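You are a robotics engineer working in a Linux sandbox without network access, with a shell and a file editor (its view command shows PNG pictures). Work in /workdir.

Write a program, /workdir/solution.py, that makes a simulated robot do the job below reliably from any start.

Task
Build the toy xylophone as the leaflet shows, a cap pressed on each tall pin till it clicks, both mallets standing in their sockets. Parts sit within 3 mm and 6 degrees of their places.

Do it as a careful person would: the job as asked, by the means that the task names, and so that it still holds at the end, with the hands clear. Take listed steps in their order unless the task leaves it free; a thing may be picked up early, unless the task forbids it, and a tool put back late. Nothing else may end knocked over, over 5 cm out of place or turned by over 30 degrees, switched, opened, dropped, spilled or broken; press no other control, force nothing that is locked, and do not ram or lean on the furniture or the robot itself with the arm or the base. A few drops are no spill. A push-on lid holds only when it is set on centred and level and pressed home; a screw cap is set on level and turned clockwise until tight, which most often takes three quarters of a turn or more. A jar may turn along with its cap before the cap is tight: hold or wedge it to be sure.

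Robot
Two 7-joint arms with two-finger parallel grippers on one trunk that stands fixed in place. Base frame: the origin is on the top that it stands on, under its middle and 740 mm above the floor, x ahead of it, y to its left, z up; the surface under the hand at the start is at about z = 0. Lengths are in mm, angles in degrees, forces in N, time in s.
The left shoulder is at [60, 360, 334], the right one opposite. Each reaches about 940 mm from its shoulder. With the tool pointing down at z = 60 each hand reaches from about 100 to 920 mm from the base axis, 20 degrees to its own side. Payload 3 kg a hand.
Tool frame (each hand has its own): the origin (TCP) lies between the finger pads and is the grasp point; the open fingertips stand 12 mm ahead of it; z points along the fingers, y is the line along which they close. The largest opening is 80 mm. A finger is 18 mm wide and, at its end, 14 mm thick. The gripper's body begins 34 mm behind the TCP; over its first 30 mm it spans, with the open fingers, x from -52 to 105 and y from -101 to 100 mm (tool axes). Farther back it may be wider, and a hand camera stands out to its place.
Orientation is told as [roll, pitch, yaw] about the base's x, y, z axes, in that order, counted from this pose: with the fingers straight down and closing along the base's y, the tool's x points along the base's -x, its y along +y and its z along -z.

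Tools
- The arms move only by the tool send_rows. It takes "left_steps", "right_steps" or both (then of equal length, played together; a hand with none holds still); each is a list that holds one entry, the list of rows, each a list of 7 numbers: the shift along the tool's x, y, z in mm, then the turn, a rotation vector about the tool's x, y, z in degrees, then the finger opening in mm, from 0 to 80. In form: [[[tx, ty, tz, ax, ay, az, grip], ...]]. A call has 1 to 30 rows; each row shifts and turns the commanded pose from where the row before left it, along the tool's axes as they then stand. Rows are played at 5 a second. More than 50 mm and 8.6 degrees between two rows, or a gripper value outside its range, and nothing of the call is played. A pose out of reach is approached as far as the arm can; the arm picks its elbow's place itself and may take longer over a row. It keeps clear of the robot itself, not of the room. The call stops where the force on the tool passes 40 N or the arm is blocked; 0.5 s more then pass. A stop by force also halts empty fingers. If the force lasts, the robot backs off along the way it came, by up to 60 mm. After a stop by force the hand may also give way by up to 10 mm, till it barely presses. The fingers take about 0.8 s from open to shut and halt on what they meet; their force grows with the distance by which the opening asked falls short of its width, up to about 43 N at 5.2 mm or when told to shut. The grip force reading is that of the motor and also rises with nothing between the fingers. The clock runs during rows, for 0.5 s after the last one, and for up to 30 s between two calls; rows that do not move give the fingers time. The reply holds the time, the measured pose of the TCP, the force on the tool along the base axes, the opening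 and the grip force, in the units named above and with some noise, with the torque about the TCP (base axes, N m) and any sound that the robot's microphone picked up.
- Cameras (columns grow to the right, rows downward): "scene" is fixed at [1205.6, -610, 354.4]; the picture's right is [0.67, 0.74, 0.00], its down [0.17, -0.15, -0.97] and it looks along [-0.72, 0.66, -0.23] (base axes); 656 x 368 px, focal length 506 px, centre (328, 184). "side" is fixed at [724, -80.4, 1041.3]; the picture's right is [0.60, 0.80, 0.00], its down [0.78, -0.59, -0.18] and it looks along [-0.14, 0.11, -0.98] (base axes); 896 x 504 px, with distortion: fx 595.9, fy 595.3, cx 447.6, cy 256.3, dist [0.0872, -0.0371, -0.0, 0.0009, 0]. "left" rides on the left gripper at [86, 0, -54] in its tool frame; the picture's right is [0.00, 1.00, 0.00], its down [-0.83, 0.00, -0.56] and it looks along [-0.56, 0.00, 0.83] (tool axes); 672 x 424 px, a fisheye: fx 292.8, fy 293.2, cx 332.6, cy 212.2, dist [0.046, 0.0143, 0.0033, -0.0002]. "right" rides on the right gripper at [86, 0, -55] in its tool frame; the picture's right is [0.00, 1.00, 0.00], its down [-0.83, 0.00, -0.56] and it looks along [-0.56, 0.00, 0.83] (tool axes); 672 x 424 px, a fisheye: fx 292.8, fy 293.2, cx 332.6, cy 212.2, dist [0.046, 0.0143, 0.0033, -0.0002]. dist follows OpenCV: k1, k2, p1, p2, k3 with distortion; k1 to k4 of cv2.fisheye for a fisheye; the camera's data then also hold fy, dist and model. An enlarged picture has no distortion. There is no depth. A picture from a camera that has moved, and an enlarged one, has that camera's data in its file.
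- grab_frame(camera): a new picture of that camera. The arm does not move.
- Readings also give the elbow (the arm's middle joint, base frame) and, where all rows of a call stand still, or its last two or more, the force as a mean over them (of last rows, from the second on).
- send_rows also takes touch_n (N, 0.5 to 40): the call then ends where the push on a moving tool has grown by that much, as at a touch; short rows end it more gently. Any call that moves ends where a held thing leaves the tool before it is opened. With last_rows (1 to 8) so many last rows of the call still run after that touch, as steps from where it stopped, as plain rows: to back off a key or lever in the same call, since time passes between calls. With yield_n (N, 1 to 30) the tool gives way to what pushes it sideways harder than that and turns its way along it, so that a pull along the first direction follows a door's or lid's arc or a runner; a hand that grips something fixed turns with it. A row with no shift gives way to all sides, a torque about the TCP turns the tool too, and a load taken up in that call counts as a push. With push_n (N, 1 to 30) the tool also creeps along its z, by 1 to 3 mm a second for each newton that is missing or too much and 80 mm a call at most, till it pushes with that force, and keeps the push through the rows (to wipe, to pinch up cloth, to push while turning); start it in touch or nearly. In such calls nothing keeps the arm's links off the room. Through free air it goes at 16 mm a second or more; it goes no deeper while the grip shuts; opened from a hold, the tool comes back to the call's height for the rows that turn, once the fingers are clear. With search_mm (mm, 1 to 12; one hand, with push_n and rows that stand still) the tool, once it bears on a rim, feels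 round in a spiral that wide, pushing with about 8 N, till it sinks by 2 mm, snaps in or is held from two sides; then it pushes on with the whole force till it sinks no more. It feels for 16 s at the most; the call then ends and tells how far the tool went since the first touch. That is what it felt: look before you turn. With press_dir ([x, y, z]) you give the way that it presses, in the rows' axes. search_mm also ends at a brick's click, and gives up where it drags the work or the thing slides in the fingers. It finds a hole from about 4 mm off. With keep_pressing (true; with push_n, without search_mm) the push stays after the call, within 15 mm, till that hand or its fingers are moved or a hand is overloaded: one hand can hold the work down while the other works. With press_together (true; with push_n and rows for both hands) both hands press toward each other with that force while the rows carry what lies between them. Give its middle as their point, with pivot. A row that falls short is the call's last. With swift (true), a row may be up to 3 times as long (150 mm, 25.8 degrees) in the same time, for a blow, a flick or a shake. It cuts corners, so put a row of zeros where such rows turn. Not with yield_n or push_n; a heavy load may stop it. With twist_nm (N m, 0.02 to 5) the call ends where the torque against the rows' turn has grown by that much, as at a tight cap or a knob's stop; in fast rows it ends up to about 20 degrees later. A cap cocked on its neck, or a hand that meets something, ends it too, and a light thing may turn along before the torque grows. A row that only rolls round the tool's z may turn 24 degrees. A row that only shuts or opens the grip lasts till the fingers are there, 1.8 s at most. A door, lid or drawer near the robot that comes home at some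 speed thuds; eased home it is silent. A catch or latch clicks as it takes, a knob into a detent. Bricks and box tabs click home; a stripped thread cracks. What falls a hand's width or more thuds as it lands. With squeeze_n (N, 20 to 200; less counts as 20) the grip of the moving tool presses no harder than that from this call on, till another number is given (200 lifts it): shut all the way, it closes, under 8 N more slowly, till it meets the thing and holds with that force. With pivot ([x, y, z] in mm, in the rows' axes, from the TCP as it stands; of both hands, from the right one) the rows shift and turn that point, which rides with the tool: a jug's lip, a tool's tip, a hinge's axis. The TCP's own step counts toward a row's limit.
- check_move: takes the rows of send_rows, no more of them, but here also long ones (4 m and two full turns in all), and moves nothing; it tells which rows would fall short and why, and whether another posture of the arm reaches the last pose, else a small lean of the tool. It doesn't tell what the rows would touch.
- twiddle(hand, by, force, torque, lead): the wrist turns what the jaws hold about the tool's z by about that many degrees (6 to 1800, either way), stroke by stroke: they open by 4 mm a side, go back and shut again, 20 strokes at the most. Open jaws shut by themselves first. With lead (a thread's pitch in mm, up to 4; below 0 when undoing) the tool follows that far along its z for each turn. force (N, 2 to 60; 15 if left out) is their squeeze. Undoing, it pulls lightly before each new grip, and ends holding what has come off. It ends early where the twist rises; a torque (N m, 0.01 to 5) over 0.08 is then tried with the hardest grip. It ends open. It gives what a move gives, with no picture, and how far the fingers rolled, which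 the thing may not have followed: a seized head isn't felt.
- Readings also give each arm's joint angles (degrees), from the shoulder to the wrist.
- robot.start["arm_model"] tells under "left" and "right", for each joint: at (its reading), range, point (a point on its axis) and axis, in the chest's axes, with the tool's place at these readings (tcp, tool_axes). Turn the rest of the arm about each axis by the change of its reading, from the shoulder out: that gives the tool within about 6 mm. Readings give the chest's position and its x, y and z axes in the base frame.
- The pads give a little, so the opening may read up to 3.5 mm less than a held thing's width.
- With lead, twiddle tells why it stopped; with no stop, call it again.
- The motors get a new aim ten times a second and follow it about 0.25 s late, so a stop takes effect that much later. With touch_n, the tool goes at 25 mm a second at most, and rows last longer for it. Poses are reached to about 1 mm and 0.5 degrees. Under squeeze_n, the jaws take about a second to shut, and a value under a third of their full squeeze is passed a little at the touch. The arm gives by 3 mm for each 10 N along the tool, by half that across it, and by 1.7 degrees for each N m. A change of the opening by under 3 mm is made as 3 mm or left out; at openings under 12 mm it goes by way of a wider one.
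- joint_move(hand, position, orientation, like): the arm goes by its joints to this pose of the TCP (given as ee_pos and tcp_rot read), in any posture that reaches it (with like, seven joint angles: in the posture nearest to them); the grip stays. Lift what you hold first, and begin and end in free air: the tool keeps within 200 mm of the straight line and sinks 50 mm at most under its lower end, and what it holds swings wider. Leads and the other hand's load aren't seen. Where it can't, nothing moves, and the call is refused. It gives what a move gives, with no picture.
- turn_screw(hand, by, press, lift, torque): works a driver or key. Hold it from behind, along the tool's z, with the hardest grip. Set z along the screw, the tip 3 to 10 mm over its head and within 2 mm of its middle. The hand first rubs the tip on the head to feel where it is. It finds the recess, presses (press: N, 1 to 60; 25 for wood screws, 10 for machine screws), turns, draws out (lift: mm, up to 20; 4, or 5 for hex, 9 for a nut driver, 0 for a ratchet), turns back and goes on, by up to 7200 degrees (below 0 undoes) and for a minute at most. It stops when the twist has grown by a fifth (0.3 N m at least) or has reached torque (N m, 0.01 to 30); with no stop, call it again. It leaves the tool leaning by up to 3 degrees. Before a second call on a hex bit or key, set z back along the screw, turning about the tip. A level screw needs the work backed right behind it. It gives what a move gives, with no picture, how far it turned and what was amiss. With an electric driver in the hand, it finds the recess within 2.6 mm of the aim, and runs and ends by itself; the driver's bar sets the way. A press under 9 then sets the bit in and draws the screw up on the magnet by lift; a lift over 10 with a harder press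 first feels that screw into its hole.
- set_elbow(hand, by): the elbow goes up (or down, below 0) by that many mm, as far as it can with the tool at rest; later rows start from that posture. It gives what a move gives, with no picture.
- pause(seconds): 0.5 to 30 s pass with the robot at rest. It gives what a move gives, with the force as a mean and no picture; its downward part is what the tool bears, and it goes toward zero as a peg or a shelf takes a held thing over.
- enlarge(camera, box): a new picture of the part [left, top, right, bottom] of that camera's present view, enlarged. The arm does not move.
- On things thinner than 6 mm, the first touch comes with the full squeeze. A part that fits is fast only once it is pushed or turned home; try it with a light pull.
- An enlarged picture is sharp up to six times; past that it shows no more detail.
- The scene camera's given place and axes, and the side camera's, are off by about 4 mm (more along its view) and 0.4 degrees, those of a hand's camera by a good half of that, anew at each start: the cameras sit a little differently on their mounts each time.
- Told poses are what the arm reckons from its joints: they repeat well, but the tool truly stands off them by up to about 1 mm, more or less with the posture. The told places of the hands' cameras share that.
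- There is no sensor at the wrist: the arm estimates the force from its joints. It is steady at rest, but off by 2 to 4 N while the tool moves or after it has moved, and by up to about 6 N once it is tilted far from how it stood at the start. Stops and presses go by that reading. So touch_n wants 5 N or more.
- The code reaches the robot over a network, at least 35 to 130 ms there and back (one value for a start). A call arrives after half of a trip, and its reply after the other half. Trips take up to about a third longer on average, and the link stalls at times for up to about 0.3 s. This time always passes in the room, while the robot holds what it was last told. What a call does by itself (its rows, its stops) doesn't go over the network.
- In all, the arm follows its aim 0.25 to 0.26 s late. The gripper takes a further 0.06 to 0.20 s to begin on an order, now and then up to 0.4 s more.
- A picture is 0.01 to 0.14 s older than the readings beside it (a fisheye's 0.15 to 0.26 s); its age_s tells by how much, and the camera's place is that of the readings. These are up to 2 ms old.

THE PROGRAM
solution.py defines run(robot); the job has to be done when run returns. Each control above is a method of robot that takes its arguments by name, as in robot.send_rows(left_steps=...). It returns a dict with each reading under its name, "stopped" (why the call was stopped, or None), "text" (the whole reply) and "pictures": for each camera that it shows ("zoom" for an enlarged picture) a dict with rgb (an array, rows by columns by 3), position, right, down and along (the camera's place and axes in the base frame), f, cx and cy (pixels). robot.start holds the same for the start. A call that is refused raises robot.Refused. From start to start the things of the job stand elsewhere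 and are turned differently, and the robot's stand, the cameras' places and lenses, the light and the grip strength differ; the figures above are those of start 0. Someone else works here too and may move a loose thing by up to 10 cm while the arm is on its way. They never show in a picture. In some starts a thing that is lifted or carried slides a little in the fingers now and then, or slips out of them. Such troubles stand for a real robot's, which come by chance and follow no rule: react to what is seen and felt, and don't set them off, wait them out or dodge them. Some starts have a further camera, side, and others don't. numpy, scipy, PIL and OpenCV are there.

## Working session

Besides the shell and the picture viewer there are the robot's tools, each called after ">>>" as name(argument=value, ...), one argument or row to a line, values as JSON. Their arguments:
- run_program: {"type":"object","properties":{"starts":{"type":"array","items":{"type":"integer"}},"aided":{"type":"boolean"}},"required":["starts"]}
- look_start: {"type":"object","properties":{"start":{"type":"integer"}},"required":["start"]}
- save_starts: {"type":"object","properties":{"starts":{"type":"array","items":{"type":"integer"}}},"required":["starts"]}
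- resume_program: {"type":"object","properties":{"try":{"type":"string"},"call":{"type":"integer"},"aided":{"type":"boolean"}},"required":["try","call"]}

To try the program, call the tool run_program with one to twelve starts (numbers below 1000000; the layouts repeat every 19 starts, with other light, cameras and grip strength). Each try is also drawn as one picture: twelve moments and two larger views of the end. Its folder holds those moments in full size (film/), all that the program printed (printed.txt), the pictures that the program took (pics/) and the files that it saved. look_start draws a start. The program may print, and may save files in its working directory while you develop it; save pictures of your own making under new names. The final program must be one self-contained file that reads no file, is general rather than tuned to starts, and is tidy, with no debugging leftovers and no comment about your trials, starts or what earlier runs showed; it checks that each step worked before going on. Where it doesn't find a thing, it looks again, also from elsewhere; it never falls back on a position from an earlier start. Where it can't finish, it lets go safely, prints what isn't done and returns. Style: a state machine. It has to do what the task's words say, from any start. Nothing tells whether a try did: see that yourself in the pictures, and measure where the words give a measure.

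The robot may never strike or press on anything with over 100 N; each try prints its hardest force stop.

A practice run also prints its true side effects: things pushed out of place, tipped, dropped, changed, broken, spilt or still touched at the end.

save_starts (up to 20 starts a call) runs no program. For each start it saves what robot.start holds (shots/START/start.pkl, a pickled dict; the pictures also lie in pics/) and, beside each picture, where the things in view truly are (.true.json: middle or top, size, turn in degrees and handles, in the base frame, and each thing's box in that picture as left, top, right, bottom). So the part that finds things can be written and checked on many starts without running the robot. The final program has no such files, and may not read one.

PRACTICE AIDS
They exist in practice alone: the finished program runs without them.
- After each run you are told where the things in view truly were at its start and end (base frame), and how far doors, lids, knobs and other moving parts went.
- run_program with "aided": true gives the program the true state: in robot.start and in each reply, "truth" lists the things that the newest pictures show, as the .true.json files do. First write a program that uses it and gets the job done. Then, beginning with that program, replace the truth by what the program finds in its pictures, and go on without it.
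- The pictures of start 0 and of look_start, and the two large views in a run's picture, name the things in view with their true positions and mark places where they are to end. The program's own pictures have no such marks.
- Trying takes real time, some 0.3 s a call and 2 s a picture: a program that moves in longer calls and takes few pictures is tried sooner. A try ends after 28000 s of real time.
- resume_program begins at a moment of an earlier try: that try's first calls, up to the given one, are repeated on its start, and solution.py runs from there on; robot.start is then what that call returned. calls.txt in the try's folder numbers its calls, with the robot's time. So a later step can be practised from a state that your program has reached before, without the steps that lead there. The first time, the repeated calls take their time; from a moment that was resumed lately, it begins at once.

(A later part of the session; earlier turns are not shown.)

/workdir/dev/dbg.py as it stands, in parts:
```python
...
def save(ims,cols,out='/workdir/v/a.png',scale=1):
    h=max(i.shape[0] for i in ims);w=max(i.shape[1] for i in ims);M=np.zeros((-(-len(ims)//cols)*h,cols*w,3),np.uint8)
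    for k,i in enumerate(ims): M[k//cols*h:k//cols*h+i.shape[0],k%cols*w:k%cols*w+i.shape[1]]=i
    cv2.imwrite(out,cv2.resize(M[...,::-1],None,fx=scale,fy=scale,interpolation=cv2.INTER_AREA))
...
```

```bash
cd /workdir; cat src/f_arm.py src/g_plan.py
```

```text
# ---------------------------------------------------------------- the arms

UPPER_ARM, FOREARM, WRIST_OFFSET, WRIST_BACK = 326.6, 392.8, 88.0, 207.0
ROW_SHIFT, ROW_TURN, MOST_ROWS = 40.0, 8.0, 30
CLOSE_UP = [186, 80, 486, 380]


class Trouble(Exception):
    """Something did not go as meant; the state machine recovers and tries again."""


class Arm:
    """One arm with its hand and camera. Every move starts from the pose that was last measured."""

    def __init__(self, robot, name, report):
        self.robot, self.name, self.report = robot, name, report
        self.side = 1 if name == "left" else -1
        self.shoulder = np.add(robot.start["chest position"], robot.start["arm_model"][name]["point"][0])
        self.park = pointing_down(380, 620 * self.side, 450, 30 * self.side)
        self.mount, self.heard = Pose(), []
        self.part = self.grip = None
        self.read(robot.start)
        self.asked = float(np.clip(self.opening, 0, 80))

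    def read(self, reply):
        spin = Rotation.from_euler("xyz", reply[f"{self.name}_tcp_rot"], degrees=True).as_matrix()
        self.pose = Pose(reply[f"{self.name}_ee_pos"], spin @ DOWN)
        self.opening, self.elbow = reply[f"{self.name}_grip_width"], np.array(reply[f"{self.name}_elbow"])

    def held_pose(self):
        return self.pose @ self.grip.inverse

    def has_lost_part(self):
        return self.part is not None and self.opening < 6

    def holds_by_end(self):
        """Whether a mallet hangs from the hand, along the fingers."""
        return isinstance(self.part, Mallet) and self.part.hangs(self.grip)

    def height_over(self, tool):
        return float(self.pose.p[2] - tool.p[2])

    def heard_click(self):
        return any("snap" in sound or "click" in sound for sound in self.heard)

    def posture(self, tool):
        """Elbow, wrist and the last joint's angle for a tool pose, with the elbow up."""
        z, outward = tool.R[:, 2], unit((tool.p - self.shoulder) * (1, 1, 0))
        forearm = outward
        for _ in range(3):
            offset = unit(forearm - z * (forearm @ z))
            wrist = tool.p - WRIST_BACK * z - WRIST_OFFSET * offset
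            reach, line = np.linalg.norm(wrist - self.shoulder), unit(wrist - self.shoulder)
            along = (UPPER_ARM ** 2 - FOREARM ** 2 + reach ** 2) / (2 * reach)
            elbow = self.shoulder + along * line + np.sqrt(max(UPPER_ARM ** 2 - along ** 2, 0)) * unit(UP - line * line[2])
            forearm = unit(wrist - elbow) + 0.4 * outward
        return elbow, wrist, wrap(self.side * heading(-offset @ tool.R) + 45) - 45

    def stretch(self, tool):
        return float(np.linalg.norm(self.posture(tool)[1] - self.shoulder))

    def path(self, start, goal, via=(), spacing=ROW_SHIFT):
        """Poses a row apart, through the points `via`, turning the way round that the last joint allows."""
        axis = np.cross(start.R[:, 2], goal.R[:, 2])
        swing = unit(axis) * angle_between(start.R[:, 2], goal.R[:, 2])
        twist = heading(((turn(*swing) @ start.R).T @ goal.R)[:, 0])
        sweep = wrap(heading(goal.p - self.shoulder) - heading(start.p - self.shoulder))
        meant = -sweep - self.side * (self.posture(goal)[2] - self.posture(start)[2])
        twist += 360 * round((meant - twist) / 360)
        corners = np.array([start.p, *via, goal.p])
        ends = np.cumsum([0, *np.linalg.norm(np.diff(corners, axis=0), axis=1) + 1e-6])
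        count = int(np.ceil(max(ends[-1] / spacing, (abs(twist) + np.linalg.norm(swing)) / ROW_TURN)))
        return [Pose([np.interp(t * ends[-1], ends, c) for c in corners.T], turn(*swing * t) @ start.R @ turn(z=twist * t))
                for t in np.linspace(0, 1, count + 1)]

    @staticmethod
    def rows(path, opening):
        moves = [a.inverse @ b for a, b in zip(path, path[1:])]
        return [[*map(float, move.p), *map(float, turn_of(move.R)), float(opening)] for move in moves]

    def rehearse(self, path):
        """What the robot says of a path: whether it reaches every pose without meeting itself."""
        path = [path[i] for i in np.unique(np.linspace(0, len(path) - 1, MOST_ROWS).round().astype(int))]
        return self.robot.check_move(**{f"{self.name}_steps": [self.rows(path, self.asked)]})["text"]

    def send(self, rows, **options):
        """Plays rows and returns why they were stopped, if they were."""
        for first in range(0, len(rows), MOST_ROWS):
            reply = self.robot.send_rows(**{f"{self.name}_steps": [rows[first:first + MOST_ROWS]]}, **options)
            self.report(reply)
            self.heard += [line for line in reply["text"].splitlines() if line.startswith("heard")]
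            if self.has_lost_part():
                raise Trouble(f"the {self.part.name} is no longer in the {self.name} hand")
            if reply["stopped"]:
                return reply["stopped"]
        return None

    def rest(self, count):
        return [[0.0] * 6 + [self.asked]] * count

    def follow(self, path, rest=1):
        stopped = self.send(self.rows(path, self.asked) + self.rest(rest))
        if stopped:
            raise Trouble(stopped)

    def move(self, goal, spacing=ROW_SHIFT):
        self.follow(self.path(self.pose, goal, spacing=spacing))

    def settle(self, goal):
        """Comes down on a pose in shrinking steps, each of which corrects the one before."""
        for above in (4.0, 1.5):
            if self.pose.p[2] > goal.p[2] + above:
                self.move(goal.raised(above), 12)
        for _ in range(4):
            self.move(goal, 12)
            error = goal.inverse @ self.pose
            if np.abs(error.p[:2]).max() < 0.35 and np.abs(turn_of(error.R)).max() < 0.3:
                return
        if self.pose.distance(goal) > 2.5:
            raise Trouble("the hand does not get to its place")

    def feel(self, goal, force, spacing=3.0):
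        """Goes slowly to a pose unless it meets this force, and then eases off. Returns the distance that is left."""
        self.send(self.rows(self.path(self.pose, goal, spacing=spacing), self.asked), touch_n=force)
        return float((goal.p - self.pose.p) @ self.pose.R[:, 2])

    def press(self, force, **options):
        self.send(self.rest(5), push_n=force, press_dir=[float(v) for v in -UP @ self.pose.R], **options)

    def set_fingers(self, opening):
        self.asked = float(opening)
        self.send(self.rest(2))

    def close_on(self, width):
        """Shuts the fingers. Returns whether something of this width is between them; if not, they open again."""
        before = self.asked
        self.set_fingers(0)
        held = width - 4.5 < self.opening < width + 1
        if not held:
            self.set_fingers(before)
        return held

    def let_go(self, opening):
        self.part = self.grip = None
        self.set_fingers(opening)

    def raise_elbow(self):
        if np.linalg.norm(self.elbow - self.posture(self.pose)[0]) > 50:
            self.report(self.robot.set_elbow(hand=self.name, by=150))

    def look(self):
        return View(self.robot.grab_frame(camera=self.name)["pictures"][self.name], self.pose, self.opening, self.mount)

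    def look_closely(self):
        reply = self.robot.enlarge(camera=self.name, box=CLOSE_UP)
        return View(reply["pictures"]["zoom"], self.pose, self.opening, self.mount)


# ---------------------------------------------------------------- planning

TAKER_OPENING = 40.0
TAKER_CLOUD = np.vstack([box(*(steps(*span, 9) for span in spans)) for spans in finger_boxes(TAKER_OPENING) + HAND_BOXES[:2]])


def line_gap(points, a, b):
    along = np.clip((points - a) @ (b - a) / ((b - a) @ (b - a)), 0, 1)
    return float(np.linalg.norm(points - a - along[:, None] * (b - a), axis=1).min(initial=500))


def shortfall(value, wanted, unit_size):
    return (max(wanted - value, 0) / unit_size) ** 2


@dataclass
class Reach:
    """A way to put a hand somewhere, and how much speaks against it."""
    cost: float
    arm: Arm
    tool: Pose
    opening: float
    part: Part = None
    grip: Pose = None


class Planner:
    """Weighs tool poses and paths against the things on the table and the reach of the arms."""

    def __init__(self, scene, arms):
        self.scene, self.arms = scene, arms
        bases = [lathe(*[(80, z) for z in steps(20, 380, 30)], centre=arm.shoulder[:2] - (4, 8 * arm.side)) for arm in arms]
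        self.trunk = np.vstack([*bases, lathe(*[(55, z) for z in steps(10, 105, 20)])])
        self.refresh()

    def refresh(self, without=None):
        self.points = self.scene.obstacles(without)
        self.tall = self.points[self.points[:, 2] > 80]

    def gaps(self, arm, tool, opening):
        """The room around the fingers, the hand and the links behind it."""
        local, fingers = tool.inverse(self.points), finger_boxes(opening)
        elbow, wrist, _ = arm.posture(tool)
        flange, back = tool((0, 0, -130)), tool((0, 0, -240))
        links = min(line_gap(self.tall, a, b) - radius for a, b, radius in ((flange, back, 55), (back, wrist, 60), (wrist, elbow, 70)))
        return (min(box_gap(local, fingers), lowest(tool, fingers) + 3),
                min(box_gap(local, HAND_BOXES), lowest(tool, HAND_BOXES)), min(links, wrist[2] - 60))

    def strain(self, arm, tool):
        """What speaks against a pose from the arm's side alone."""
        _, wrist, roll = arm.posture(tool)
        reach, off_centre = np.linalg.norm(wrist - arm.shoulder), abs(roll + 45)
        if not 170 < reach < 697 or off_centre > 148:
            return np.inf
        room, crossed_over = box_gap(tool.inverse(self.trunk), HAND_BOXES), arm.side * tool.p[1] < 0
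        if crossed_over and room < 8:
            return np.inf
        return (shortfall(-reach, -640, 15) + shortfall(reach, 270, 20) + shortfall(-off_centre, -110, 15)
                + shortfall(room, 25, 10))

    def cost(self, arm, tool, opening):
        strain = self.strain(arm, tool)
        if strain == np.inf:
            return strain
        fingers, hand, links = self.gaps(arm, tool, opening)
        if fingers < -1 or hand < -5 or links < 0:
            return np.inf
        return strain + shortfall(fingers, 2.5, 0.7) + shortfall(hand, 8, 2) + shortfall(links, 30, 8)

    def jaws(self, width, tool):
        """The opening, and the shift along it, that leave the most room on both sides of both fingertips."""
        local = tool.inverse(self.points)
        local = local[(np.abs(local) < 60).all(1)]
        choices = [(play, 0.0) for play in (6, 4, 2.5, 1.5, 1)] + [(play + 2, side * 2) for play in (2.5, 1.5, 1) for side in (-1, 1)]

        def room(choice):
            play, shift = choice
            return min(box_gap(local - (0, shift, 0), finger_boxes(width + 2 * play)), play - abs(shift)) + 0.01 * play

        play, shift = max(choices, key=room)
        return width + 2 * play, shift, play - abs(shift)

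    def seating(self, arm, step, grip):
        """The ways in which an arm can bring a part that it holds by `grip` to its seat, best first."""
        seat, part, ways = self.scene.frame @ step.seat, step.part, []
        if isinstance(part, Bar):
            targets = [(seat.nudged(rz=yaw).nudged(rx=roll), (roll / 2.5) ** 2) for yaw in (0, 180) for roll in (0, -2, 2, -4, 4)]
            targets = [(t.raised(ON_RAILS + BAR_HEIGHT / 2 + 0.8 - fingertip_height(t @ grip)), c) for t, c in targets]
        else:
            axis = "rz" if isinstance(part, Cap) else "rx"
            targets = [(seat.nudged(**{axis: yaw}), 0.0) for yaw in range(0, 360, 15)]
        opening = part.width_at(grip) + 8
        for target, effort in targets:
            tool = target @ grip
            effort += abs(arm.posture(tool)[2] - arm.posture(arm.pose)[2]) / 200
            ways.append(Reach(effort + self.cost(arm, tool, opening), arm, tool, opening, part, grip))
        return sorted((way for way in ways if way.cost < np.inf), key=lambda way: way.cost)

    def other(self, arm):
        return self.arms[arm is self.arms[0]]

    def onward_cost(self, arm, step, grip):
        """What speaks against seating a part without setting it down in between."""
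        lean, effort = angle_between(grip.R[:, 2], -UP), 0.0
        if isinstance(step.part, Mallet):
            room = self.passing_room(grip)
            ways = self.seating(self.other(arm), step, Mallet.by_ball) if room > 4 and 60 < grip.p[0] < 112 else []
            effort = shortfall(room, 14, 4)
        elif isinstance(step.part, Cap):
            ways = self.seating(arm, step, grip) if lean < 7 and grip.p[2] < 15 else []
        else:
            ways = self.seating(arm, step, grip) if lean < 16 and abs(grip.p[0]) < 32 and fingertip_height(grip) > -4.5 else []
        return effort + ways[0].cost if ways else np.inf

    @staticmethod
    def passing_room(grip):
        """The gap between a hand that holds a mallet by `grip` and one that takes it by the ball."""
        return box_gap((grip.inverse @ Mallet.by_ball.nudged(rz=90))(TAKER_CLOUD), HAND_BOXES)

    def pickups(self, step, parts):
        """Yields the ways to pick up one of these parts, best first, counting what it takes to seat it afterwards."""
        self.refresh()
        ideal = min(self.onward_cost(arm, step, step.part.grips()[0][0]) for arm in self.arms)
        ways = []
        for part in parts:
            self.refresh(part)
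            for grip, effort in part.grips():
                tool, fits_in_hand = part.pose @ grip, box_gap(grip.inverse(part.cloud), HAND_BOXES) > 5
                arms = [arm for arm in self.arms if fits_in_hand and self.strain(arm, tool) < np.inf]
                if arms:
                    opening, shift, play = self.jaws(part.width_at(grip), tool)
                    tool = tool.nudged(y=shift)
                for arm in arms:
                    cost = effort + self.cost(arm, tool, opening) + shortfall(play, 2.5, 0.7) + arm.pose.distance(tool) / 400
                    cost += abs(arm.posture(tool)[2] - arm.posture(arm.pose)[2]) / 200
                    if cost < np.inf:
                        ways.append((cost, len(ways), False, Reach(cost, arm, tool, opening, part, grip)))
        heapq.heapify(ways)
        while ways:
            cost, number, counted, way = heapq.heappop(ways)
            if counted:
                yield way
                continue
            self.refresh(way.part)
            onward = self.onward_cost(way.arm, step, way.grip) - min(ideal, 1e3)
            way.cost += min(onward, RELAY_COST)
            heapq.heappush(ways, (way.cost, number, True, way))

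    def set_downs(self, arm, step):
        """Yields ways to lay the held part on a free place, first those from which it is best taken up again."""
        self.refresh()
        (release, rest), opening, ways = arm.part.release(arm.grip), arm.part.width_at(arm.grip) + 12, []
        things, rim = cKDTree(self.points[self.points[:, 2] < 80, :2]), rest(arm.part.cloud[::3])
        low, high = self.scene.trodden.min(0), self.scene.trodden.max(0)
        for x, y, yaw in itertools.product(steps(low[0], high[0], 20), steps(low[1], high[1], 20), range(0, 360, 30)):
            place = upright(x, y, 0, yaw)
            room = things.query((x, y))[0] > 20 and things.query(place(rim)[:, :2])[0].min()
            if room > 12 and self.scene.on_table(place(rim[[0, -1]])):
                tool = place @ release
                strain = self.strain(arm, tool) + min(20, *(self.strain(self.other(arm), tool.nudged(rz=r)) for r in (0, 180)))
                cost = strain + shortfall(room, 35, 8) + arm.pose.distance(tool) / 200
                ways.append(Reach(cost, arm, tool, opening, arm.part.at(place @ rest)))
        spares = []
        for way in sorted(ways, key=lambda way: way.cost)[:150]:
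            self.refresh()
            if len(spares) < 12 and self.cost(arm, way.tool, way.opening) < 15:
                onward = next(self.pickups(step, [way.part]), None)
                if onward and onward.cost < RELAY_COST:
                    yield way
                elif onward:
                    spares.append((onward.cost, len(spares), way))
        yield from (way for _, _, way in sorted(spares))

    def hand_overs(self, giver):
        """Poses of a mallet between the two hands, best first."""
        self.refresh()
        along, ways = unit((0, giver.side, -1)), []
        for x, y, z in itertools.product((460, 520, 580), (-150, -50, 50, 150), (205, 260, 330)):
            mallet = Pose((x, y, z), axes(along, (0, giver.side, 1)))
            taking = self.taking(mallet)
            cost = self.cost(giver, mallet @ giver.grip, 30) + self.cost(self.other(giver), taking, TAKER_OPENING) + z / 40
            room = np.linalg.norm(self.points - mallet((STICK_END, 0, 0)), axis=1).min()
            ways.append((cost + shortfall(room, 70, 10) + abs(x - 520) / 100 + abs(y - 50 * giver.side) / 200, len(ways), mallet))
        return [mallet for cost, _, mallet in sorted(ways) if cost < np.inf]

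    @staticmethod
    def taking(mallet):
        """The tool pose that takes a mallet by its ball, the camera on the robot's side."""
        return Pose(mallet(Mallet.by_ball.p), axes((-1, 0, 0), mallet.R[:, 0]))

    def room(self, arm, tool):
        """The least gap around a travelling hand and what it holds."""
        fingers, hand, links = self.gaps(arm, tool, max(arm.opening, arm.asked))
        if not arm.part:
            return min(fingers, hand, links)
        pose = tool @ arm.grip.inverse
        extents = [list(zip(s.points.min(0), s.points.max(0))) for s in arm.part.solids]
        return min(fingers, hand, links, box_gap(pose.inverse(self.points), extents), lowest(pose, extents))

    def routes(self, arm, goal):
        """Yields clear paths to a pose, the plainest first."""
        self.refresh()
        start = arm.pose
        needed = min(12.0, self.room(arm, start) - 1, self.room(arm, goal) - 1)
        nearest = min(215, arm.stretch(start) - 20, arm.stretch(goal) - 20)
        aside = self.scene.leaflet.R[:, 0] if self.scene.leaflet else np.array([1.0, 0, 0])
        low, top = sorted((start.p[2], goal.p[2]))
        for height, detour in itertools.product((None, top, max(top, low + 120), max(top, 340)), (0, 80, 160, 280)):
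            a, b = (pose if height is None else pose.raised(height - pose.p[2]) for pose in (start, goal))
            path = arm.path(a, b, [(a.p + b.p) / 2 + detour * aside])
            if height is not None:
                path = arm.path(start, a) + path + arm.path(b, goal)
            within = all(nearest < arm.stretch(pose) < 705 for pose in path[1:])
            if within and all(self.room(arm, pose) >= needed for pose in path):
                yield path
```

```bash
cd /workdir; cat src/h_builder.py
```

```text
# ---------------------------------------------------------------- the state machine

WORK_AREA = (400.0, 0.0), 440.0
OUTLOOKS = [("left", (430, 270, 400, -90)), ("right", (450, -290, 400, 90)), ("right", (560, -60, 380, 150)),
            ("left", (560, 120, 380, -150)), ("left", (480, 100, 380, 0)), ("right", (480, -150, 380, 0)),
            ("left", (450, 100, 380, 60)), ("right", (450, -200, 380, -70))]
HOVER, LOW_LOOK, WIDE = 85.0, 28.0, 50.0
MOST_TROUBLES = 10


class Builder:
    """Each state is a method that does its work and returns the next state, or None at the end."""

    def __init__(self, robot):
        self.arms = [Arm(robot, name, self.take_readings) for name in ("left", "right")]
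        self.scene = Scene()
        self.planner = Planner(self.scene, self.arms)
        self.step = self.way = self.last_seen = None
        self.troubles = self.troubles_in_hold = self.inspections = 0

    def run(self):
        state = self.survey
        while state:
            try:
                state = state()
            except Trouble as trouble:
                state = self.after(trouble)
        for step in self.scene.steps:
            if not step.done:
                print("Not done:", step.words)

    # ---- helpers

    def take_readings(self, reply):
        for arm in self.arms:
            arm.read(reply)

    def route(self, arm, goal, then=()):
        """A clear path to `goal` from which the poses `then` can be reached as well, or None."""
        onward = [pose for a, b in zip([goal, *then], then) for pose in arm.path(a, b)[1:]]
        for path in itertools.islice(self.planner.routes(arm, goal), 3):
            verdict = arm.rehearse(path + onward)
            if "fall short" not in verdict:
                return path
            if "no clear posture" in verdict or (onward and "fall short" not in arm.rehearse(path)):
                break
        return None

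    def travel(self, arm, goal, then=()):
        """Takes a hand to a pose. Returns False, without moving, if there is no way."""
        path = self.route(arm, goal, then)
        if path:
            arm.follow(path)
            arm.raise_elbow()
            if arm.pose.distance(goal) > 4:
                arm.move(goal)
        return bool(path)

    def engage(self, arm):
        """Makes `arm` the working arm and moves the other out of its way."""
        self.arm, other = arm, self.planner.other(arm)
        if other.pose.distance(other.park) > 20 and not self.travel(other, other.park):
            raise Trouble(f"the {other.name} arm finds no way to stand aside")

    def outlooks(self):
        """Yields views of the whole table from one place after another."""
        for name, place in OUTLOOKS:
            self.engage(next(arm for arm in self.arms if arm.name == name))
            self.arm.asked = 80.0
            if self.travel(self.arm, pointing_down(*place)):
                yield self.arm.look()

    def views_of(self, point, heights=(130, 190, 130, 190)):
        """Yields views of a place on the table by the working arm, from several sides."""
        arm = self.arm
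        outward = (np.asarray(point) - arm.shoulder) * (1, 1, 0)
        spot = arm.shoulder + unit(outward) * np.clip(np.linalg.norm(outward), 380, 640)
        turns = (-75, -25, 25, 75) if arm.side * heading(outward) < 0 else (75, 25, -25, -75)
        for height, by in zip(heights, turns):
            for more in (0, 60, 160):
                if self.travel(arm, pointing_down(*spot[:2], height + more, heading(outward) + by - 15 * arm.side)):
                    yield arm.look()
                    break

    def candidates(self):
        return [part for part in self.scene.loose if part.like(self.step.part)]

    def held_covers(self, arm):
        return [solid.at(arm.held_pose()) for solid in arm.part.solids if solid.layer != MARK] if arm.part else []

    @staticmethod
    def measure_grip(arm):
        """Sees how the part sits between the fingers now."""
        pose = arm.held_pose()
        if isinstance(arm.part, Cap):
            pose = Pose(pose.p, axes(arm.pose.R[:, 0], pose.R[:, 2]))
        seen = arm.part.find_in_hand(arm.look_closely(), pose)
        if seen.support > 0.5:
            arm.grip = seen.pose.inverse @ arm.pose

    @staticmethod
    def measure_offer(giver, taker):
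        """Sees, with the taker's camera, how the offered mallet sits in the giver's hand. Returns whether it was seen."""
        view, covers = taker.look_closely(), [solid.at(giver.pose) for solid in hand_solids(giver.opening)]
        pose, pinch = giver.held_pose(), giver.pose.nudged(z=4.5)
        starts = [pinch.nudged(x=shift, ry=swing) @ pinch.inverse @ pose
                  for shift, swing in [(0, 0), (-14, 0), (14, 0), *((0, side * by) for by in (10, 20, 32, 45) for side in (-1, 1))]]
        ball = best_fit(fit([view], [Mallet.ball], start, (9, 1, 9, 0, 0, 0), (8, 4, 2, 1)) for start in starts)
        if ball.quality < 0.5:
            return False
        start = Pose(ball.pose.p, axes(pose.R[:, 1], pinch.p - ball.pose.p) @ axes((0, 1, 0), (1, 0, 0)).T)
        giver.grip = fit([view], Mallet.solids, start, (3, 1, 3, 0, 3, 0.5), (3, 1.5, 1), covers).pose.inverse @ giver.pose
        return True

    def frame_views(self):
        """Yields views in each of which the frame has just been measured: from where the hand is, then from around it."""
        arm, scene = self.arm, self.scene
        view = arm.look()
        if scene.track_frame([view], self.held_covers(arm)):
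            yield view
        for view in self.views_of(scene.frame.p, (240,) * 4):
            if scene.track_frame([view], self.held_covers(arm)) or scene.refind_frame(view, self.held_covers(arm)):
                yield view

    def tick_off(self):
        self.step.done, self.last_seen = True, None
        return self.choose

    def lay_down(self, arm):
        """Lays the held part on a free place of the table. Returns whether there was one.

        A mallet that hangs by its ball is stood on its end and tipped over, turning between the fingers.
        """
        for way in itertools.islice(self.planner.set_downs(arm, self.step), 12):
            descent = [way.tool.raised(by) for by in steps(10, 60, 15)[::-1]]
            if arm.holds_by_end():
                arc = [(1 - np.cos(t)) * way.part.pose.R[:, 0] + np.sin(t) * UP for t in np.radians(steps(4, 60, 5)[::-1])]
                descent = [Pose(way.tool.p + STICK_END * shift, way.tool.R) for shift in [arc[0] + 0.15 * UP, *arc]]
            if self.travel(arm, descent[0], [way.tool]):
                arm.follow([arm.pose, *descent[1:]])
                arm.feel(way.tool, 6)
                arm.let_go(way.opening)
                self.scene.loose.append(way.part)
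                self.retreat(arm, HOVER)
                return True
        return False

    def retreat(self, arm, by):
        arm.move(arm.pose.raised(min(by, 15)), 8)
        arm.move(arm.pose.raised(by - 15))

    # ---- states: getting to know the table

    def survey(self):
        """Finds the leaflet's stand and the frame."""
        for arm in self.arms:
            arm.move(arm.pose.raised(400 - arm.pose.p[2]))
        views, leaflets, frames = [], [], []
        for view in self.outlooks():
            views.append(view)
            leaflets += filter(None, [self.scene.find_leaflet(view, *WORK_AREA)])
            self.scene.leaflet = best_fit(leaflets).pose if leaflets else None
            frames += filter(None, [self.scene.find_frame(view, *WORK_AREA)])
            if len(views) >= 3 and leaflets and frames:
                break
        if not frames:
            print("The frame is nowhere to be seen.")
            return self.finish
        self.scene.frame = best_fit(frames).pose
        self.scene.scan(views[0], *WORK_AREA)
        self.scene.note_table()
        return self.calibrate

    def calibrate(self):
        """Learns where each camera truly sits on its hand from views of the frame."""
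        scene = self.scene
        for arm in sorted(self.arms, key=lambda arm: arm is not self.arm):
            self.engage(arm)
            views = list(self.views_of(scene.frame.p))
            found = best_fit(filter(None, (scene.find_frame(view, scene.frame.p, 120) for view in views[-1:])))
            frame = found.pose if found else scene.frame
            for fine, spans in ((False, (6, 4, 2.5)), (True, (1.5, 1, 0.8))):
                result = fit(views, scene.frame_solids(fine), frame, ON_TABLE, spans, scene.covers(), (3, 3, 4, 0.15, 0.15, 0.15))
                frame, arm.mount = result.pose, arm.mount @ result.mount
                for view in views:
                    view.camera = view.camera @ result.mount
            if result.support < 0.6 or len(views) < 3:
                arm.mount = Pose()
                raise Trouble(f"the {arm.name} camera's views of the frame do not agree")
            scene.frame = frame
            if scene.leaflet:
                near = fit(views, [leaflet_solid()], scene.leaflet, (10, 3, 0, 0, 0, 2), (12, 6, 3, 2))
                scene.leaflet = near.pose if near.quality > 0.6 and near.length > 200 else scene.leaflet
        return self.choose

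    # ---- states: fetching a part

    def choose(self):
        """Takes the next step of the leaflet and brings a hand over a part for it."""
        self.step = next((s for s in self.scene.steps if not s.done), None)
        if not self.step:
            return self.inspect
        if not self.candidates():
            return self.search
        for self.way in itertools.islice(self.planner.pickups(self.step, self.candidates()), 300):
            self.engage(self.way.arm)
            self.arm.asked = WIDE
            if self.travel(self.arm, self.way.tool.raised(HOVER), [self.way.tool]):
                return self.aim
        self.scene.loose = [part for part in self.scene.loose if not part.like(self.step.part)]
        raise Trouble(f"no hand gets at the {self.step.part.name}")

    def search(self):
        """Looks for a part that is not where it was: first nearby, then over the whole table."""
        if self.last_seen is not None:
            self.arm.asked = 80.0
            for view in self.views_of(self.last_seen, (220,) * 4):
                self.scene.scan(view, self.last_seen, 220)
                if self.candidates():
                    return self.choose
        for view in self.outlooks():
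            self.scene.scan(view, *WORK_AREA)
            if self.candidates():
                return self.choose
        print(f"No {self.step.part.name} is to be seen.")
        return self.finish

    def aim(self):
        """Looks at the part and its neighbours from above and settles on a grip."""
        self.last_seen = self.way.part.pose.p
        seen = self.scene.scan(self.arm.look(), self.last_seen, 130)
        near = [part for part in self.candidates() if part in seen and np.linalg.norm(part.pose.p - self.last_seen) < 15]
        if not near:
            self.scene.forget(self.way.part)
            raise Trouble(f"the {self.step.part.name} is not where it was")
        for way in self.planner.pickups(self.step, near):
            if way.arm is self.arm and self.travel(self.arm, way.tool.raised(HOVER), [way.tool]):
                self.way = way
                return self.grasp
        raise Trouble(f"the {self.arm.name} hand finds no grip on the {self.step.part.name}")

    def grasp(self):
        """Looks once more from just above the part, then takes it and lifts it."""
        arm, way, part = self.arm, self.way, self.way.part
        arm.asked = way.opening
        arm.move(way.tool.raised(LOW_LOOK), 20)
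        view = arm.look_closely() if isinstance(part, Cap) else arm.look()
        seen = fit([view], part.solids + part.details, part.pose, part.on_table, (5, 3, 1.5, 1))
        if seen.quality < 0.4:
            self.retreat(arm, HOVER - LOW_LOOK)
            self.scene.scan(arm.look(), self.last_seen, 160)
            raise Trouble(f"the {part.name} is not between the fingers")
        tool, part.pose = seen.pose @ part.pose.inverse @ way.tool, seen.pose
        arm.settle(tool.raised(14))
        if arm.feel(tool, 7) > 2.5:
            raise Trouble(f"a finger touched something beside the {part.name}")
        if not arm.close_on(part.width_at(way.grip)):
            raise Trouble(f"the fingers did not close on the {part.name}")
        grip = part.pose.inverse @ arm.pose
        arm.part, arm.grip = part, Pose(grip.p - grip.R[:, 1] * (grip.p @ grip.R[:, 1]), grip.R)
        self.scene.forget(part)
        self.troubles_in_hold = 0
        self.retreat(arm, 70)
        return self.deliver

    def deliver(self):
        """Decides where the held part goes: to its seat, to the other hand, or on the table for a better grip."""
        arm, step = self.arm, self.step
        if self.troubles_in_hold >= 4:
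            return self.set_down
        if arm.holds_by_end():
            return self.seat_mallet
        if not isinstance(arm.part, Mallet):
            self.measure_grip(arm)
        self.planner.refresh()
        ideal = min(self.planner.onward_cost(a, step, step.part.grips()[0][0]) for a in self.arms)
        cost = self.planner.onward_cost(arm, step, arm.grip)
        if cost == np.inf or cost > ideal + RELAY_COST + 5:
            return self.set_down
        return {Bar: self.seat_bar, Cap: self.seat_cap, Mallet: self.hand_over}[type(arm.part)]

    def set_down(self):
        """Lays the held part on the table, to take it up anew."""
        if not self.lay_down(self.arm):
            raise Trouble(f"there is no place to set the {self.arm.part.name} down")
        return self.choose

    # ---- states: seating a part

    def line_up(self, lift):
        """Brings the held part `lift` above its seat, by what the camera shows of both. Returns the way in, or None."""
        arm, step = self.arm, self.step
        self.planner.refresh()
        for way in self.planner.seating(arm, step, arm.grip)[:12]:
            if self.travel(arm, way.tool.raised(lift + 10), [way.tool]):
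                break
        else:
            return None
        self.way, self.last_seen = way, way.tool.p
        target = self.scene.frame.inverse @ way.tool @ arm.grip.inverse
        for _ in range(4):
            self.measure_grip(arm)
            hover = arm.pose
            if not next(self.frame_views(), None):
                raise Trouble("the frame is not to be seen")
            before, way.tool = way.tool, self.scene.frame @ target @ arm.grip
            self.planner.refresh()
            if way.tool.distance(before) > 30 or self.planner.cost(arm, way.tool, way.opening) == np.inf:
                break
            if arm.pose.distance(hover) > 5 and not self.travel(arm, way.tool.raised(lift + 10)):
                break
            if way.tool.distance(before) < 3 and angle_between(way.tool.R[:, 2], before.R[:, 2]) < 2:
                arm.settle(way.tool.raised(lift))
                return way
            arm.move(way.tool.raised(lift + 10), 10)
        raise Trouble(f"the {arm.part.name} and its seat do not keep still")

    def leave_at_seat(self, opening):
        self.arm.let_go(opening)
        self.step.placed = True
        self.retreat(self.arm, 60)
        return self.check_seat

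    def seat_bar(self):
        """Threads the bar on its two pins and lets it slide down the last few mm, where the fingers have no room."""
        arm = self.arm
        lift = TALL_PIN_TOP + 2.5 - (RAIL_TOP + BAR_HEIGHT / 2 - fingertip_height(arm.grip) + 0.8)
        way = self.line_up(lift)
        if not way:
            return self.set_down
        if arm.feel(way.tool, 8) > 8 and self.step.troubles:
            arm.press(8, search_mm=3)
        if arm.held_pose().p[2] - BAR_HEIGHT / 2 > SHORT_PIN_TOP - 3.5:
            raise Trouble(f"the {arm.part.name} stands on a pin")
        return self.leave_at_seat(way.opening)

    def seat_cap(self):
        """Puts the cap on its pin and presses as hard as it can without sliding through the fingers."""
        arm = self.arm
        way = self.line_up(TALL_PIN_TOP + 2.5 - (CAP_SEAT - CAP_HEIGHT / 2))
        if not way:
            return self.set_down
        arm.heard.clear()
        arm.feel(way.tool, 8)
        if 5 < arm.height_over(way.tool) < 8:
            arm.press(14)
        if arm.height_over(way.tool) > 5 and not arm.heard_click():
            arm.press(10, search_mm=3)
        if arm.height_over(way.tool) > 5 and not arm.heard_click():
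            raise Trouble("the cap stands on its pin's tip")
        if not arm.heard_click():
            arm.press(18)
        return self.leave_at_seat(way.opening)

    def hand_over(self):
        """One hand offers the mallet by its stick, the other takes it by the ball."""
        giver, taker, part = self.arm, self.planner.other(self.arm), self.arm.part
        for pose in self.planner.hand_overs(giver)[:8]:
            if self.travel(giver, pose @ giver.grip):
                break
        else:
            raise Trouble("the mallet cannot be offered")
        self.last_seen, taker.asked = pose.p, TAKER_OPENING
        away = self.planner.taking(pose).nudged(z=-70)
        if not self.travel(taker, away):
            raise Trouble("the other hand does not get to the mallet")
        for back in (25, 0):
            if not self.measure_offer(giver, taker) or self.planner.passing_room(giver.grip) < 2:
                taker.move(away)
                raise Trouble("the mallet's ball is not free to be taken")
            taker.move(self.planner.taking(giver.held_pose()).nudged(z=-back), 12)
        taker.move(self.planner.taking(giver.held_pose()), 12)
        if not taker.close_on(2 * BALL_RADIUS):
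            taker.move(taker.pose.nudged(z=-70))
            raise Trouble("the fingers did not close on the ball")
        taker.part, taker.grip = part, giver.held_pose().inverse @ taker.pose
        self.arm = taker
        giver.let_go(30)
        giver.move(giver.pose.nudged(z=-25), 10)
        giver.move(giver.pose.nudged(z=-45).raised(20))
        self.engage(taker)
        return self.seat_mallet

    def seat_mallet(self):
        """Lowers the mallet into its socket till it stands on the bottom."""
        arm = self.arm
        self.measure_grip(arm)
        way = self.line_up(SOCKET_TOP + 4 - PLATE_TOP)
        if not way:
            raise Trouble("the socket is out of reach")
        if arm.feel(way.tool.raised(-2), 7) > 15 and self.step.troubles:
            arm.press(8, search_mm=5)
        if arm.height_over(way.tool) > 6:
            raise Trouble("the mallet stands on its socket's rim")
        return self.leave_at_seat(way.opening + 6)

    # ---- states: making sure

    def check_seat(self):
        """Looks, if need be from several sides, whether the part is where it was left."""
        step = self.step
        for view in self.frame_views():
            offsets = step.part.offsets(view, self.scene.frame @ step.seat)
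            if offsets is None:
                continue
            if isinstance(step.part, Bar) and offsets[:, 2].max() > 2:
                return self.level_bar
            if isinstance(step.part, Cap) and not self.arm.heard_click():
                return self.click_cap
            return self.tick_off()
        step.placed = False
        raise Trouble(f"the {step.part.name} did not stay in its place")

    def push_with_fingertips(self, height, force):
        """Presses on the part that should stand `height` tall at its seat. Returns by how much it stays higher."""
        arm = self.arm
        top = self.scene.frame(self.step.seat.p) + height / 2 * UP
        tool = Pose(top + FINGER_TIP * UP, axes(self.way.tool.R[:, 0], -UP))
        arm.asked = 0.0
        if not self.travel(arm, tool.raised(45), [tool]):
            raise Trouble(f"the fingertips do not get at the {self.step.part.name}")
        arm.settle(tool.raised(14))
        arm.feel(tool.raised(-1), 7)
        arm.feel(arm.pose.raised(-24), force, 1.2)
        left = arm.height_over(tool)
        self.retreat(arm, 65)
        arm.set_fingers(WIDE)
        return left

    def level_bar(self):
        """Presses down a bar that looks high, and feels its height."""
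        if self.push_with_fingertips(BAR_HEIGHT, 10) > 2:
            raise Trouble(f"the {self.step.part.name} hangs on its pins")
        return self.tick_off()

    def click_cap(self):
        """Presses with the shut fingers on a cap that has not yet clicked."""
        for force in (25, 31):
            left = self.push_with_fingertips(CAP_HEIGHT, force)
            if self.arm.heard_click():
                return self.check_seat
            next(self.frame_views(), None)
        if left > 1:
            raise Trouble("the cap does not go down")
        print("No click was heard from", self.step.words)
        return self.tick_off()

    # ---- states: trouble and the end

    def after(self, trouble):
        """Counts a trouble and chooses between trying again and giving up."""
        print("Trouble:", trouble)
        counter = self.step or self
        counter.troubles += 1
        self.troubles_in_hold += 1
        if counter.troubles > MOST_TROUBLES + 3:
            return None
        return self.finish if counter.troubles > MOST_TROUBLES else self.recover

    def recover(self):
        """Gets the hands into free air and takes up the work where it stands."""
        for arm in self.arms:
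            if arm.has_lost_part():
                self.last_seen = arm.pose.p
                arm.let_go(WIDE)
            clear_height = 205 if arm.holds_by_end() else 95
            if arm.pose.p[2] < clear_height - 15:
                self.retreat(arm, clear_height - arm.pose.p[2])
        if not self.step:
            return self.survey
        self.engage(self.arm)
        if self.arm.part:
            return self.deliver
        if self.step.placed and not self.step.done:
            return self.check_seat
        self.scene.scan(self.arm.look(), self.arm.pose.p, 160)
        return self.choose

    def inspect(self):
        """Looks over the finished xylophone from several sides, and takes up again any step whose part is not there."""
        unseen, self.inspections = list(self.scene.steps), self.inspections + 1
        self.arm.asked = 80.0
        for view in self.frame_views():
            unseen = [step for step in unseen if step.part.offsets(view, self.scene.frame @ step.seat) is None]
            if not unseen:
                return self.finish
        for step in unseen:
            step.done = step.placed = False
        return self.choose if self.inspections < 3 else self.finish

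    def finish(self):
        """Puts down whatever is still held and takes both hands away."""
        for arm in sorted(self.arms, key=lambda arm: arm is not self.arm):
            if arm.part:
                self.lay_down(arm)
            arm.asked = arm.asked if arm.part else 80.0
            self.travel(arm, arm.park)
        return None


def run(robot):
    Builder(robot).run()
```

>>> resume_program(
  try="022_start55",
  call=295,
)

```text
start 55: the program ran to its end; ended at 567 s after 221 calls; force stops 0; side effects: none; picture: runs/025_start55/film.png
truly, at the start (base frame, mm): xylophone frame middle [525.0, -109.0, 26.0], turned 8.0 degrees; red xylophone bar middle [450.0, 240.0, 5.0], turned -90.0 degrees; orange xylophone bar middle [450.0, 200.0, 5.0], turned -90.0 degrees; yellow xylophone bar middle [460.0, 160.0, 5.0], turned -90.0 degrees; green xylophone bar middle [460.0, 120.0, 5.0], turned -90.0 degrees; teal xylophone bar middle [635.0, 334.0, 5.0], turned -94.0 degrees; blue xylophone bar middle [644.0, 287.0, 5.0], turned -93.0 degrees; purple xylophone bar middle [605.0, 240.0, 5.0], turned -90.0 degrees; pink xylophone bar middle [585.0, 200.0, 5.0], turned -90.0 degrees; xylophone mallet middle [451.0, 280.0, 10.0], turned -90.0 degrees; xylophone mallet middle [461.0, 335.0, 10.0], turned -88.0 degrees; pin cap middle [575.0, 129.0, 8.0], turned -116.0 degrees; pin cap middle [551.0, 170.0, 8.0], turned -87.0 degrees; pin cap middle [658.0, 51.0, 8.0], turned -11.0 degrees; pin cap middle [607.0, 168.0, 8.0], turned -106.0 degrees; pin cap middle [571.0, 81.0, 8.0], turned -27.0 degrees
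truly, at the end (base frame, mm): xylophone frame middle [525.0, -109.0, 26.0], turned 8.0 degrees; red xylophone bar middle [396.0, -129.0, 35.0], turned -172.0 degrees; orange xylophone bar middle [433.0, -123.0, 35.0], turned -172.0 degrees; yellow xylophone bar middle [470.0, -118.0, 35.0], turned -172.0 degrees; green xylophone bar middle [507.0, -113.0, 35.0], turned -172.0 degrees; teal xylophone bar middle [543.0, -107.0, 35.0], turned -171.0 degrees; blue xylophone bar middle [580.0, -100.0, 35.0], turned -172.0 degrees; purple xylophone bar middle [616.0, -96.0, 35.0], turned -172.0 degrees; pink xylophone bar middle [653.0, -90.0, 35.0], turned -171.0 degrees; xylophone mallet middle [451.0, 280.0, 10.0], turned -90.0 degrees; xylophone mallet middle [461.0, 335.0, 10.0], turned -88.0 degrees; pin cap middle [534.0, -107.0, 48.0], turned -118.0 degrees; pin cap middle [551.0, 170.0, 8.0], turned -87.0 degrees; pin cap middle [470.0, -141.0, 48.0], turned -19.0 degrees; pin cap middle [592.0, 172.0, 7.0], turned -93.0 degrees; pin cap middle [508.0, 2.0, 8.0], turned 20.0 degrees
```

```bash
cd /workdir; ls runs/025_start55 runs/025_start55/pics | head -60; grep -n "DATA\|closed\|caps" runs/025_start55/trace.txt | head -50; cat dev/dbg.py; cat dev/trace.py; cat dev/t20.py
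```

```text
runs/025_start55:
calls.txt
film
film.png
pics
printed.txt
solution.py
trace.txt

runs/025_start55/pics:
335_left.json
335_left.png
339_left.json
339_left.png
340_zoom.json
340_zoom.png
343_left.json
343_left.png
344_zoom.json
344_zoom.png
347_left.json
347_left.png
348_zoom.json
348_zoom.png
351_left.json
351_left.png
352_zoom.json
352_zoom.png
366_zoom.json
366_zoom.png
376_left.json
376_left.png
377_zoom.json
377_zoom.png
380_left.json
380_left.png
381_zoom.json
381_zoom.png
384_left.json
384_left.png
385_zoom.json
385_zoom.png
388_left.json
388_left.png
389_zoom.json
389_zoom.png
400_zoom.json
400_zoom.png
409_left.json
409_left.png
410_zoom.json
410_zoom.png
413_left.json
413_left.png
414_zoom.json
414_zoom.png
418_left.json
418_left.png
419_zoom.json
419_zoom.png
3:caps [[574.0, 129.0, 8.0], [606.0, 168.0, 8.0], [401.0, 82.0, 8.0], [678.0, 95.0, 8.0], [570.0, 81.0, 8.0], [675.0, 131.0, 8.0], [550.0, 170.0, 8.0], [657.0, 50.0, 8.0]]
7:DATA upright [574.0, 129.0, 7.5]
11:DATA upright [574.0, 129.0, 7.5]
15:DATA upright [574.0, 129.0, 7.5]
19:DATA upright [574.0, 129.0, 7.5]
29:closed True
42:DATA side 179 [399.2, 82.0, 8.0]
46:DATA side 179 [399.2, 82.0, 8.0]
50:DATA side 179 [399.2, 82.0, 8.0]
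54:DATA side 179 [399.2, 82.0, 8.0]
61:closed True
74:DATA side 179 [604.2, 167.7, 8.0]
78:DATA side 179 [604.2, 167.7, 8.0]
83:DATA side 179 [604.2, 167.7, 8.0]
87:DATA side 179 [604.2, 167.7, 8.0]
96:closed True
109:DATA over [601.7, 168.2, 8.0]
113:DATA over [601.7, 168.2, 8.0]
117:DATA over [601.7, 168.2, 8.0]
121:DATA over [601.7, 168.2, 8.0]
146:DATA far [534.0, -107.0, 72.0]
149:DATA far [534.0, -107.0, 72.0]
152:DATA far [534.0, -107.0, 72.0]
155:DATA far [534.0, -107.0, 72.0]
181:DATA far [575.0, -39.0, 72.0]
184:DATA far [575.0, -39.0, 72.0]
187:DATA far [575.0, -39.0, 72.0]
190:DATA far [575.0, -39.0, 72.0]
219:DATA far [468.0, -137.0, 72.0]
222:DATA far [468.0, -137.0, 72.0]
225:DATA far [468.0, -137.0, 72.0]
228:DATA far [468.0, -137.0, 72.0]
import sys,json,glob,time;sys.path.insert(0,'/workdir/dev')
from main import *
NOM=Pose((86,0,-54),np.column_stack([(0,1,0),unit((-.83,0,-.56)),unit((-.56,0,.83))]))
def loadview(f,opening=26,mount=Pose()):
    p=json.load(open(f[:-4]+'.json'));p['rgb']=cv2.imread(f)[...,::-1].copy()
    cam=Pose(p['position'],np.column_stack([p[k] for k in("right","down","along")]))
    v=View(p,cam@NOM.inverse,opening,mount);v.tool=cam@NOM.inverse;return v
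def canvas(v,z=2): return cv2.resize(np.clip(v.rgb,0,255).astype(np.uint8),None,fx=z,fy=z,interpolation=cv2.INTER_CUBIC)
def draw(im,v,solids,pose,covers=(),z=2,span=1):
    m,rk=v.ranking([s.at(pose) for s in solids],covers)
    for s,k in zip(solids,rk):
        e=find_edges(v,m,k,s,pose,span)
        if not len(e.points): continue
        ok=e.found&(abs(e.misfit(pose,Pose()))<.3+.7*e.scale)
        for u,o in zip(v.pixels(pose(e.points)),ok):
            cv2.circle(im,tuple(np.round(((u+.5)*z-.5)*4).astype(int).tolist()),4,(0,255,0) if o else (255,0,255),-1,cv2.LINE_AA,2)
def save(ims,cols,out='/workdir/v/a.png',scale=1):
    h=max(i.shape[0] for i in ims);w=max(i.shape[1] for i in ims);M=np.zeros((-(-len(ims)//cols)*h,cols*w,3),np.uint8)
    for k,i in enumerate(ims): M[k//cols*h:k//cols*h+i.shape[0],k%cols*w:k%cols*w+i.shape[1]]=i
    cv2.imwrite(out,cv2.resize(M[...,::-1],None,fx=scale,fy=scale,interpolation=cv2.INTER_AREA))
import re,ast,os
def records(run):
    """every picture of a run with what the trace says about that moment"""
    d=f'/workdir/runs/{run}';fs=[f for f in sorted(glob.glob(d+'/pics/*.png'),key=lambda f:int(os.path.basename(f).split('_')[0])) if not os.path.basename(f).startswith('000')]
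    out=[];tool={};op={};mount={'left':Pose(),'right':Pose()};st=words='';cam=None
    for i,l in enumerate(open(d+'/trace.txt')):
        if l.startswith('STATE'): m=re.match(r'STATE (\S+) (.*) (left|right) t=',l);st,words=m.group(1),m.group(2)
        m=re.match(r'  #\d+ (?:send|set_|join) (l|r) .*-> (\[.*?\]) (\[.*?\]) w (\S+)',l)
        if m:
            h={'l':'left','r':'right'}[m.group(1)];tool[h]=Pose(ast.literal_eval(m.group(2)),Rotation.from_euler('xyz',ast.literal_eval(m.group(3)),degrees=True).as_matrix()@DOWN);op[h]=float(m.group(4))
        m=re.match(r'  #(\d+) (grab_frame|enlarge) (\w+)',l)
        if m:
            cam=m.group(3);out.append(dict(call=int(m.group(1)),file=fs[len(out)],state=st,words=words,arm=cam,tool=tool[cam],opening=op[cam],mount=mount[cam],zoom=m.group(2)=='enlarge',fits=[],after=[]))
        elif out:
            m=re.match(r'    fit (\S+) (\[.*?\]) y(\S+) .* s(\S+) f',l)
            if m: out[-1]['fits'].append((m.group(1),ast.literal_eval(m.group(2)),float(m.group(3)),float(m.group(4))))
            else: out[-1]['after'].append(l)
        m=re.search(r'mount \[(.*?)\] \[(.*?)\]',l)
        if m: mount[cam]=mount[cam]@Pose(np.array(m.group(1).split(),float),turn(*np.array(m.group(2).split(),float)))
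    return out
def view_of(r):
    p=json.load(open(r['file'][:-4]+'.json'));p['rgb']=cv2.imread(r['file'])[...,::-1].copy()
    return View(p,r['tool'],r['opening'],r['mount'])
def scene_at(r,frame,plus=0):
    sc=Scene();sc.frame=frame
    k=[s.words for s in sc.steps].index(r['words'])+plus
    for s in sc.steps[:k]: s.done=True
    return sc
def frame_of(r):
    f=[f for f in r['fits'] if f[0]=='track_frame'][-1];return upright(*f[1],f[2])


# ======== dev tracing (not part of the final program)
import time as _time, pickle as _pickle, traceback as _tb, sys as _sys
_LOG=open('trace.txt','w');_S={'t':0,'n':0,'truth':[]}
def _log(*a): print(*a,file=_LOG,flush=True)
def _f(p): return '%s y%.1f t%.1f'%(np.round(p.p,1).tolist(),p.yaw,min(angle_between(p.R[:,2],UP),angle_between(p.R[:,2],-UP)))
class _Robot:
    def __init__(s,r): s._r=r;s.start=r.start;s.Refused=r.Refused
    def __getattr__(s,name):
        def call(**k):
            rep=getattr(s._r,name)(**k);_S['n']+=1;_S['t']=rep.get('t',_S['t'])
            if rep.get('truth'): _S['truth']=rep['truth']
            h='left' if 'left_steps' in k or k.get('hand')=='left' else 'right'
            opts={a:b for a,b in k.items() if 'steps' not in a and a!='press_dir'}
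            if name in('send_rows','set_elbow','joint_move'):
                _log('  #%d %s %s %d %s ->'%(_S['n'],name[:4],h[0],len(k.get(h+'_steps',[[]])[0]),opts or ''),rep[h+'_ee_pos'],rep[h+'_tcp_rot'],'w',rep[h+'_grip_width'],'F',rep[h+'_force'],'q',[round(q) for q in rep[h+'_joint angles']],(rep['stopped'] or '')[:110],[l for l in rep['text'].splitlines() if l.startswith('heard')] or '')
            elif name=='check_move':
                if 'fall short' in rep['text']: _log('  #%d check'%_S['n'],rep['text'][:200].replace('\n',' '))
            else: _log('  #%d'%_S['n'],name,k.get('camera'))
            return rep
        return call
_fit=fit
def fit(views,solids,pose,*a,**k):
    r=_fit(views,solids,pose,*a,**k);who=_sys._getframe(1).f_code.co_qualname
    if 'find' not in who or who.endswith('find_in_hand'):
        d=pose.inverse@r.pose
        _log('    fit',who.split('.')[1] if '.' in who else who,_f(r.pose),'d',np.round(d.p,2).tolist(),np.round(turn_of(d.R),1).tolist(),'n%d s%.2f f%.2f b%.2f'%(r.length,r.support,r.fill,r.balance),*(['mount',r.mount.p.round(2),turn_of(r.mount.R).round(2)] if r.mount.p.any() else []))
    return r
def _wrap(name):
    f=getattr(Builder,name)
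    def g(self):
        _log('STATE',name,self.step.words if self.step else '',self.arm.name,'t=%.0f'%_S['t'],'cpu=%.0f'%_time.process_time())
        try: nxt=f(self)
        except Trouble as e: _log('TROUBLE',e);raise
        if name in('choose','aim') and self.way: _log('    way',self.way.arm.name,'cost %.1f'%self.way.cost,_f(self.way.tool),'open',self.way.opening,'grip',_f(self.way.grip))
        if name in('survey','calibrate'): _log('    frame',self.scene.frame and _f(self.scene.frame),'leaflet',self.scene.leaflet and _f(self.scene.leaflet),[(p.name,p.pose.p[:2].round().tolist()) for p in self.scene.loose])
        return nxt
    setattr(Builder,name,g)
for _n in 'survey calibrate choose search aim grasp deliver set_down seat_bar check_seat level_bar seat_cap click_cap hand_over seat_mallet recover inspect finish'.split(): _wrap(_n)
def run(robot):
    t=_time.time();b=Builder(_Robot(robot))
    try: b.run()
    except Exception: _log(_tb.format_exc());raise
    finally: _log('END real %.0f cpu %.0f'%(_time.time()-t,_time.process_time()),'done',sum(s.done for s in b.scene.steps),'troubles',sum(s.troubles for s in b.scene.steps))
from dbg import *
import sys
run=sys.argv[1];calls=[int(c) for c in sys.argv[2:]]
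R=[r for r in records(run) if r['call'] in calls]
ims=[]
for r in R:
    im=cv2.imread(r['file'])[...,::-1].copy();im=cv2.resize(im,None,fx=420/im.shape[0],fy=420/im.shape[0],interpolation=cv2.INTER_AREA)
    cv2.putText(im,'%d %s'%(r['call'],r['state']),(4,16),0,.5,(255,255,0),1);ims.append(im)
save(ims,3)
```

```bash
cd /workdir/dev; ls ../runs/025_start55/pics/*.png | xargs -n1 basename | tr '\n' ' '; python3 - <<'E'
from dbg import *
fs=sorted(glob.glob('/workdir/runs/025_start55/pics/*zoom.png'))
ims=[]
for f in fs:
    im=cv2.imread(f)[...,::-1].copy();print(f[-12:],im.shape,end=' ');im=cv2.resize(im,(300,300),interpolation=cv2.INTER_AREA);cv2.putText(im,f[-12:-9],(4,16),0,.5,(255,255,0),1);ims.append(im)
save(ims,5)
E
```

```text
335_left.png 339_left.png 340_zoom.png 343_left.png 344_zoom.png 347_left.png 348_zoom.png 351_left.png 352_zoom.png 366_zoom.png 376_left.png 377_zoom.png 380_left.png 381_zoom.png 384_left.png 385_zoom.png 388_left.png 389_zoom.png 400_zoom.png 409_left.png 410_zoom.png 413_left.png 414_zoom.png 418_left.png 419_zoom.png 423_left.png 424_zoom.png 425_left.png 435_zoom.png 445_left.png 446_zoom.png 449_left.png 450_zoom.png 453_left.png 454_zoom.png 457_left.png 458_zoom.png 461_left.png 466_zoom.png 482_left.png 486_left.png 489_left.png 492_left.png 495_left.png 499_zoom.png 517_left.png 520_left.png 523_left.png 526_left.png 530_left.png 534_zoom.png 555_left.png 558_left.png 561_left.png 564_left.png 340_zoom.png (672, 672, 3) 344_zoom.png (672, 672, 3) 348_zoom.png (672, 672, 3) 352_zoom.png (672, 672, 3) 366_zoom.png (672, 672, 3) 377_zoom.png (672, 672, 3) 381_zoom.png (672, 672, 3) 385_zoom.png (672, 672, 3) 389_zoom.png (672, 672, 3) 400_zoom.png (672, 672, 3) 410_zoom.png (672, 672, 3) 414_zoom.png (672, 672, 3) 419_zoom.png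 (672, 672, 3) 424_zoom.png (672, 672, 3) 435_zoom.png (672, 672, 3) 446_zoom.png (672, 672, 3) 450_zoom.png (672, 672, 3) 454_zoom.png (672, 672, 3) 458_zoom.png (672, 672, 3) 466_zoom.png (672, 672, 3) 499_zoom.png (672, 672, 3) 534_zoom.png (672, 672, 3) 
```

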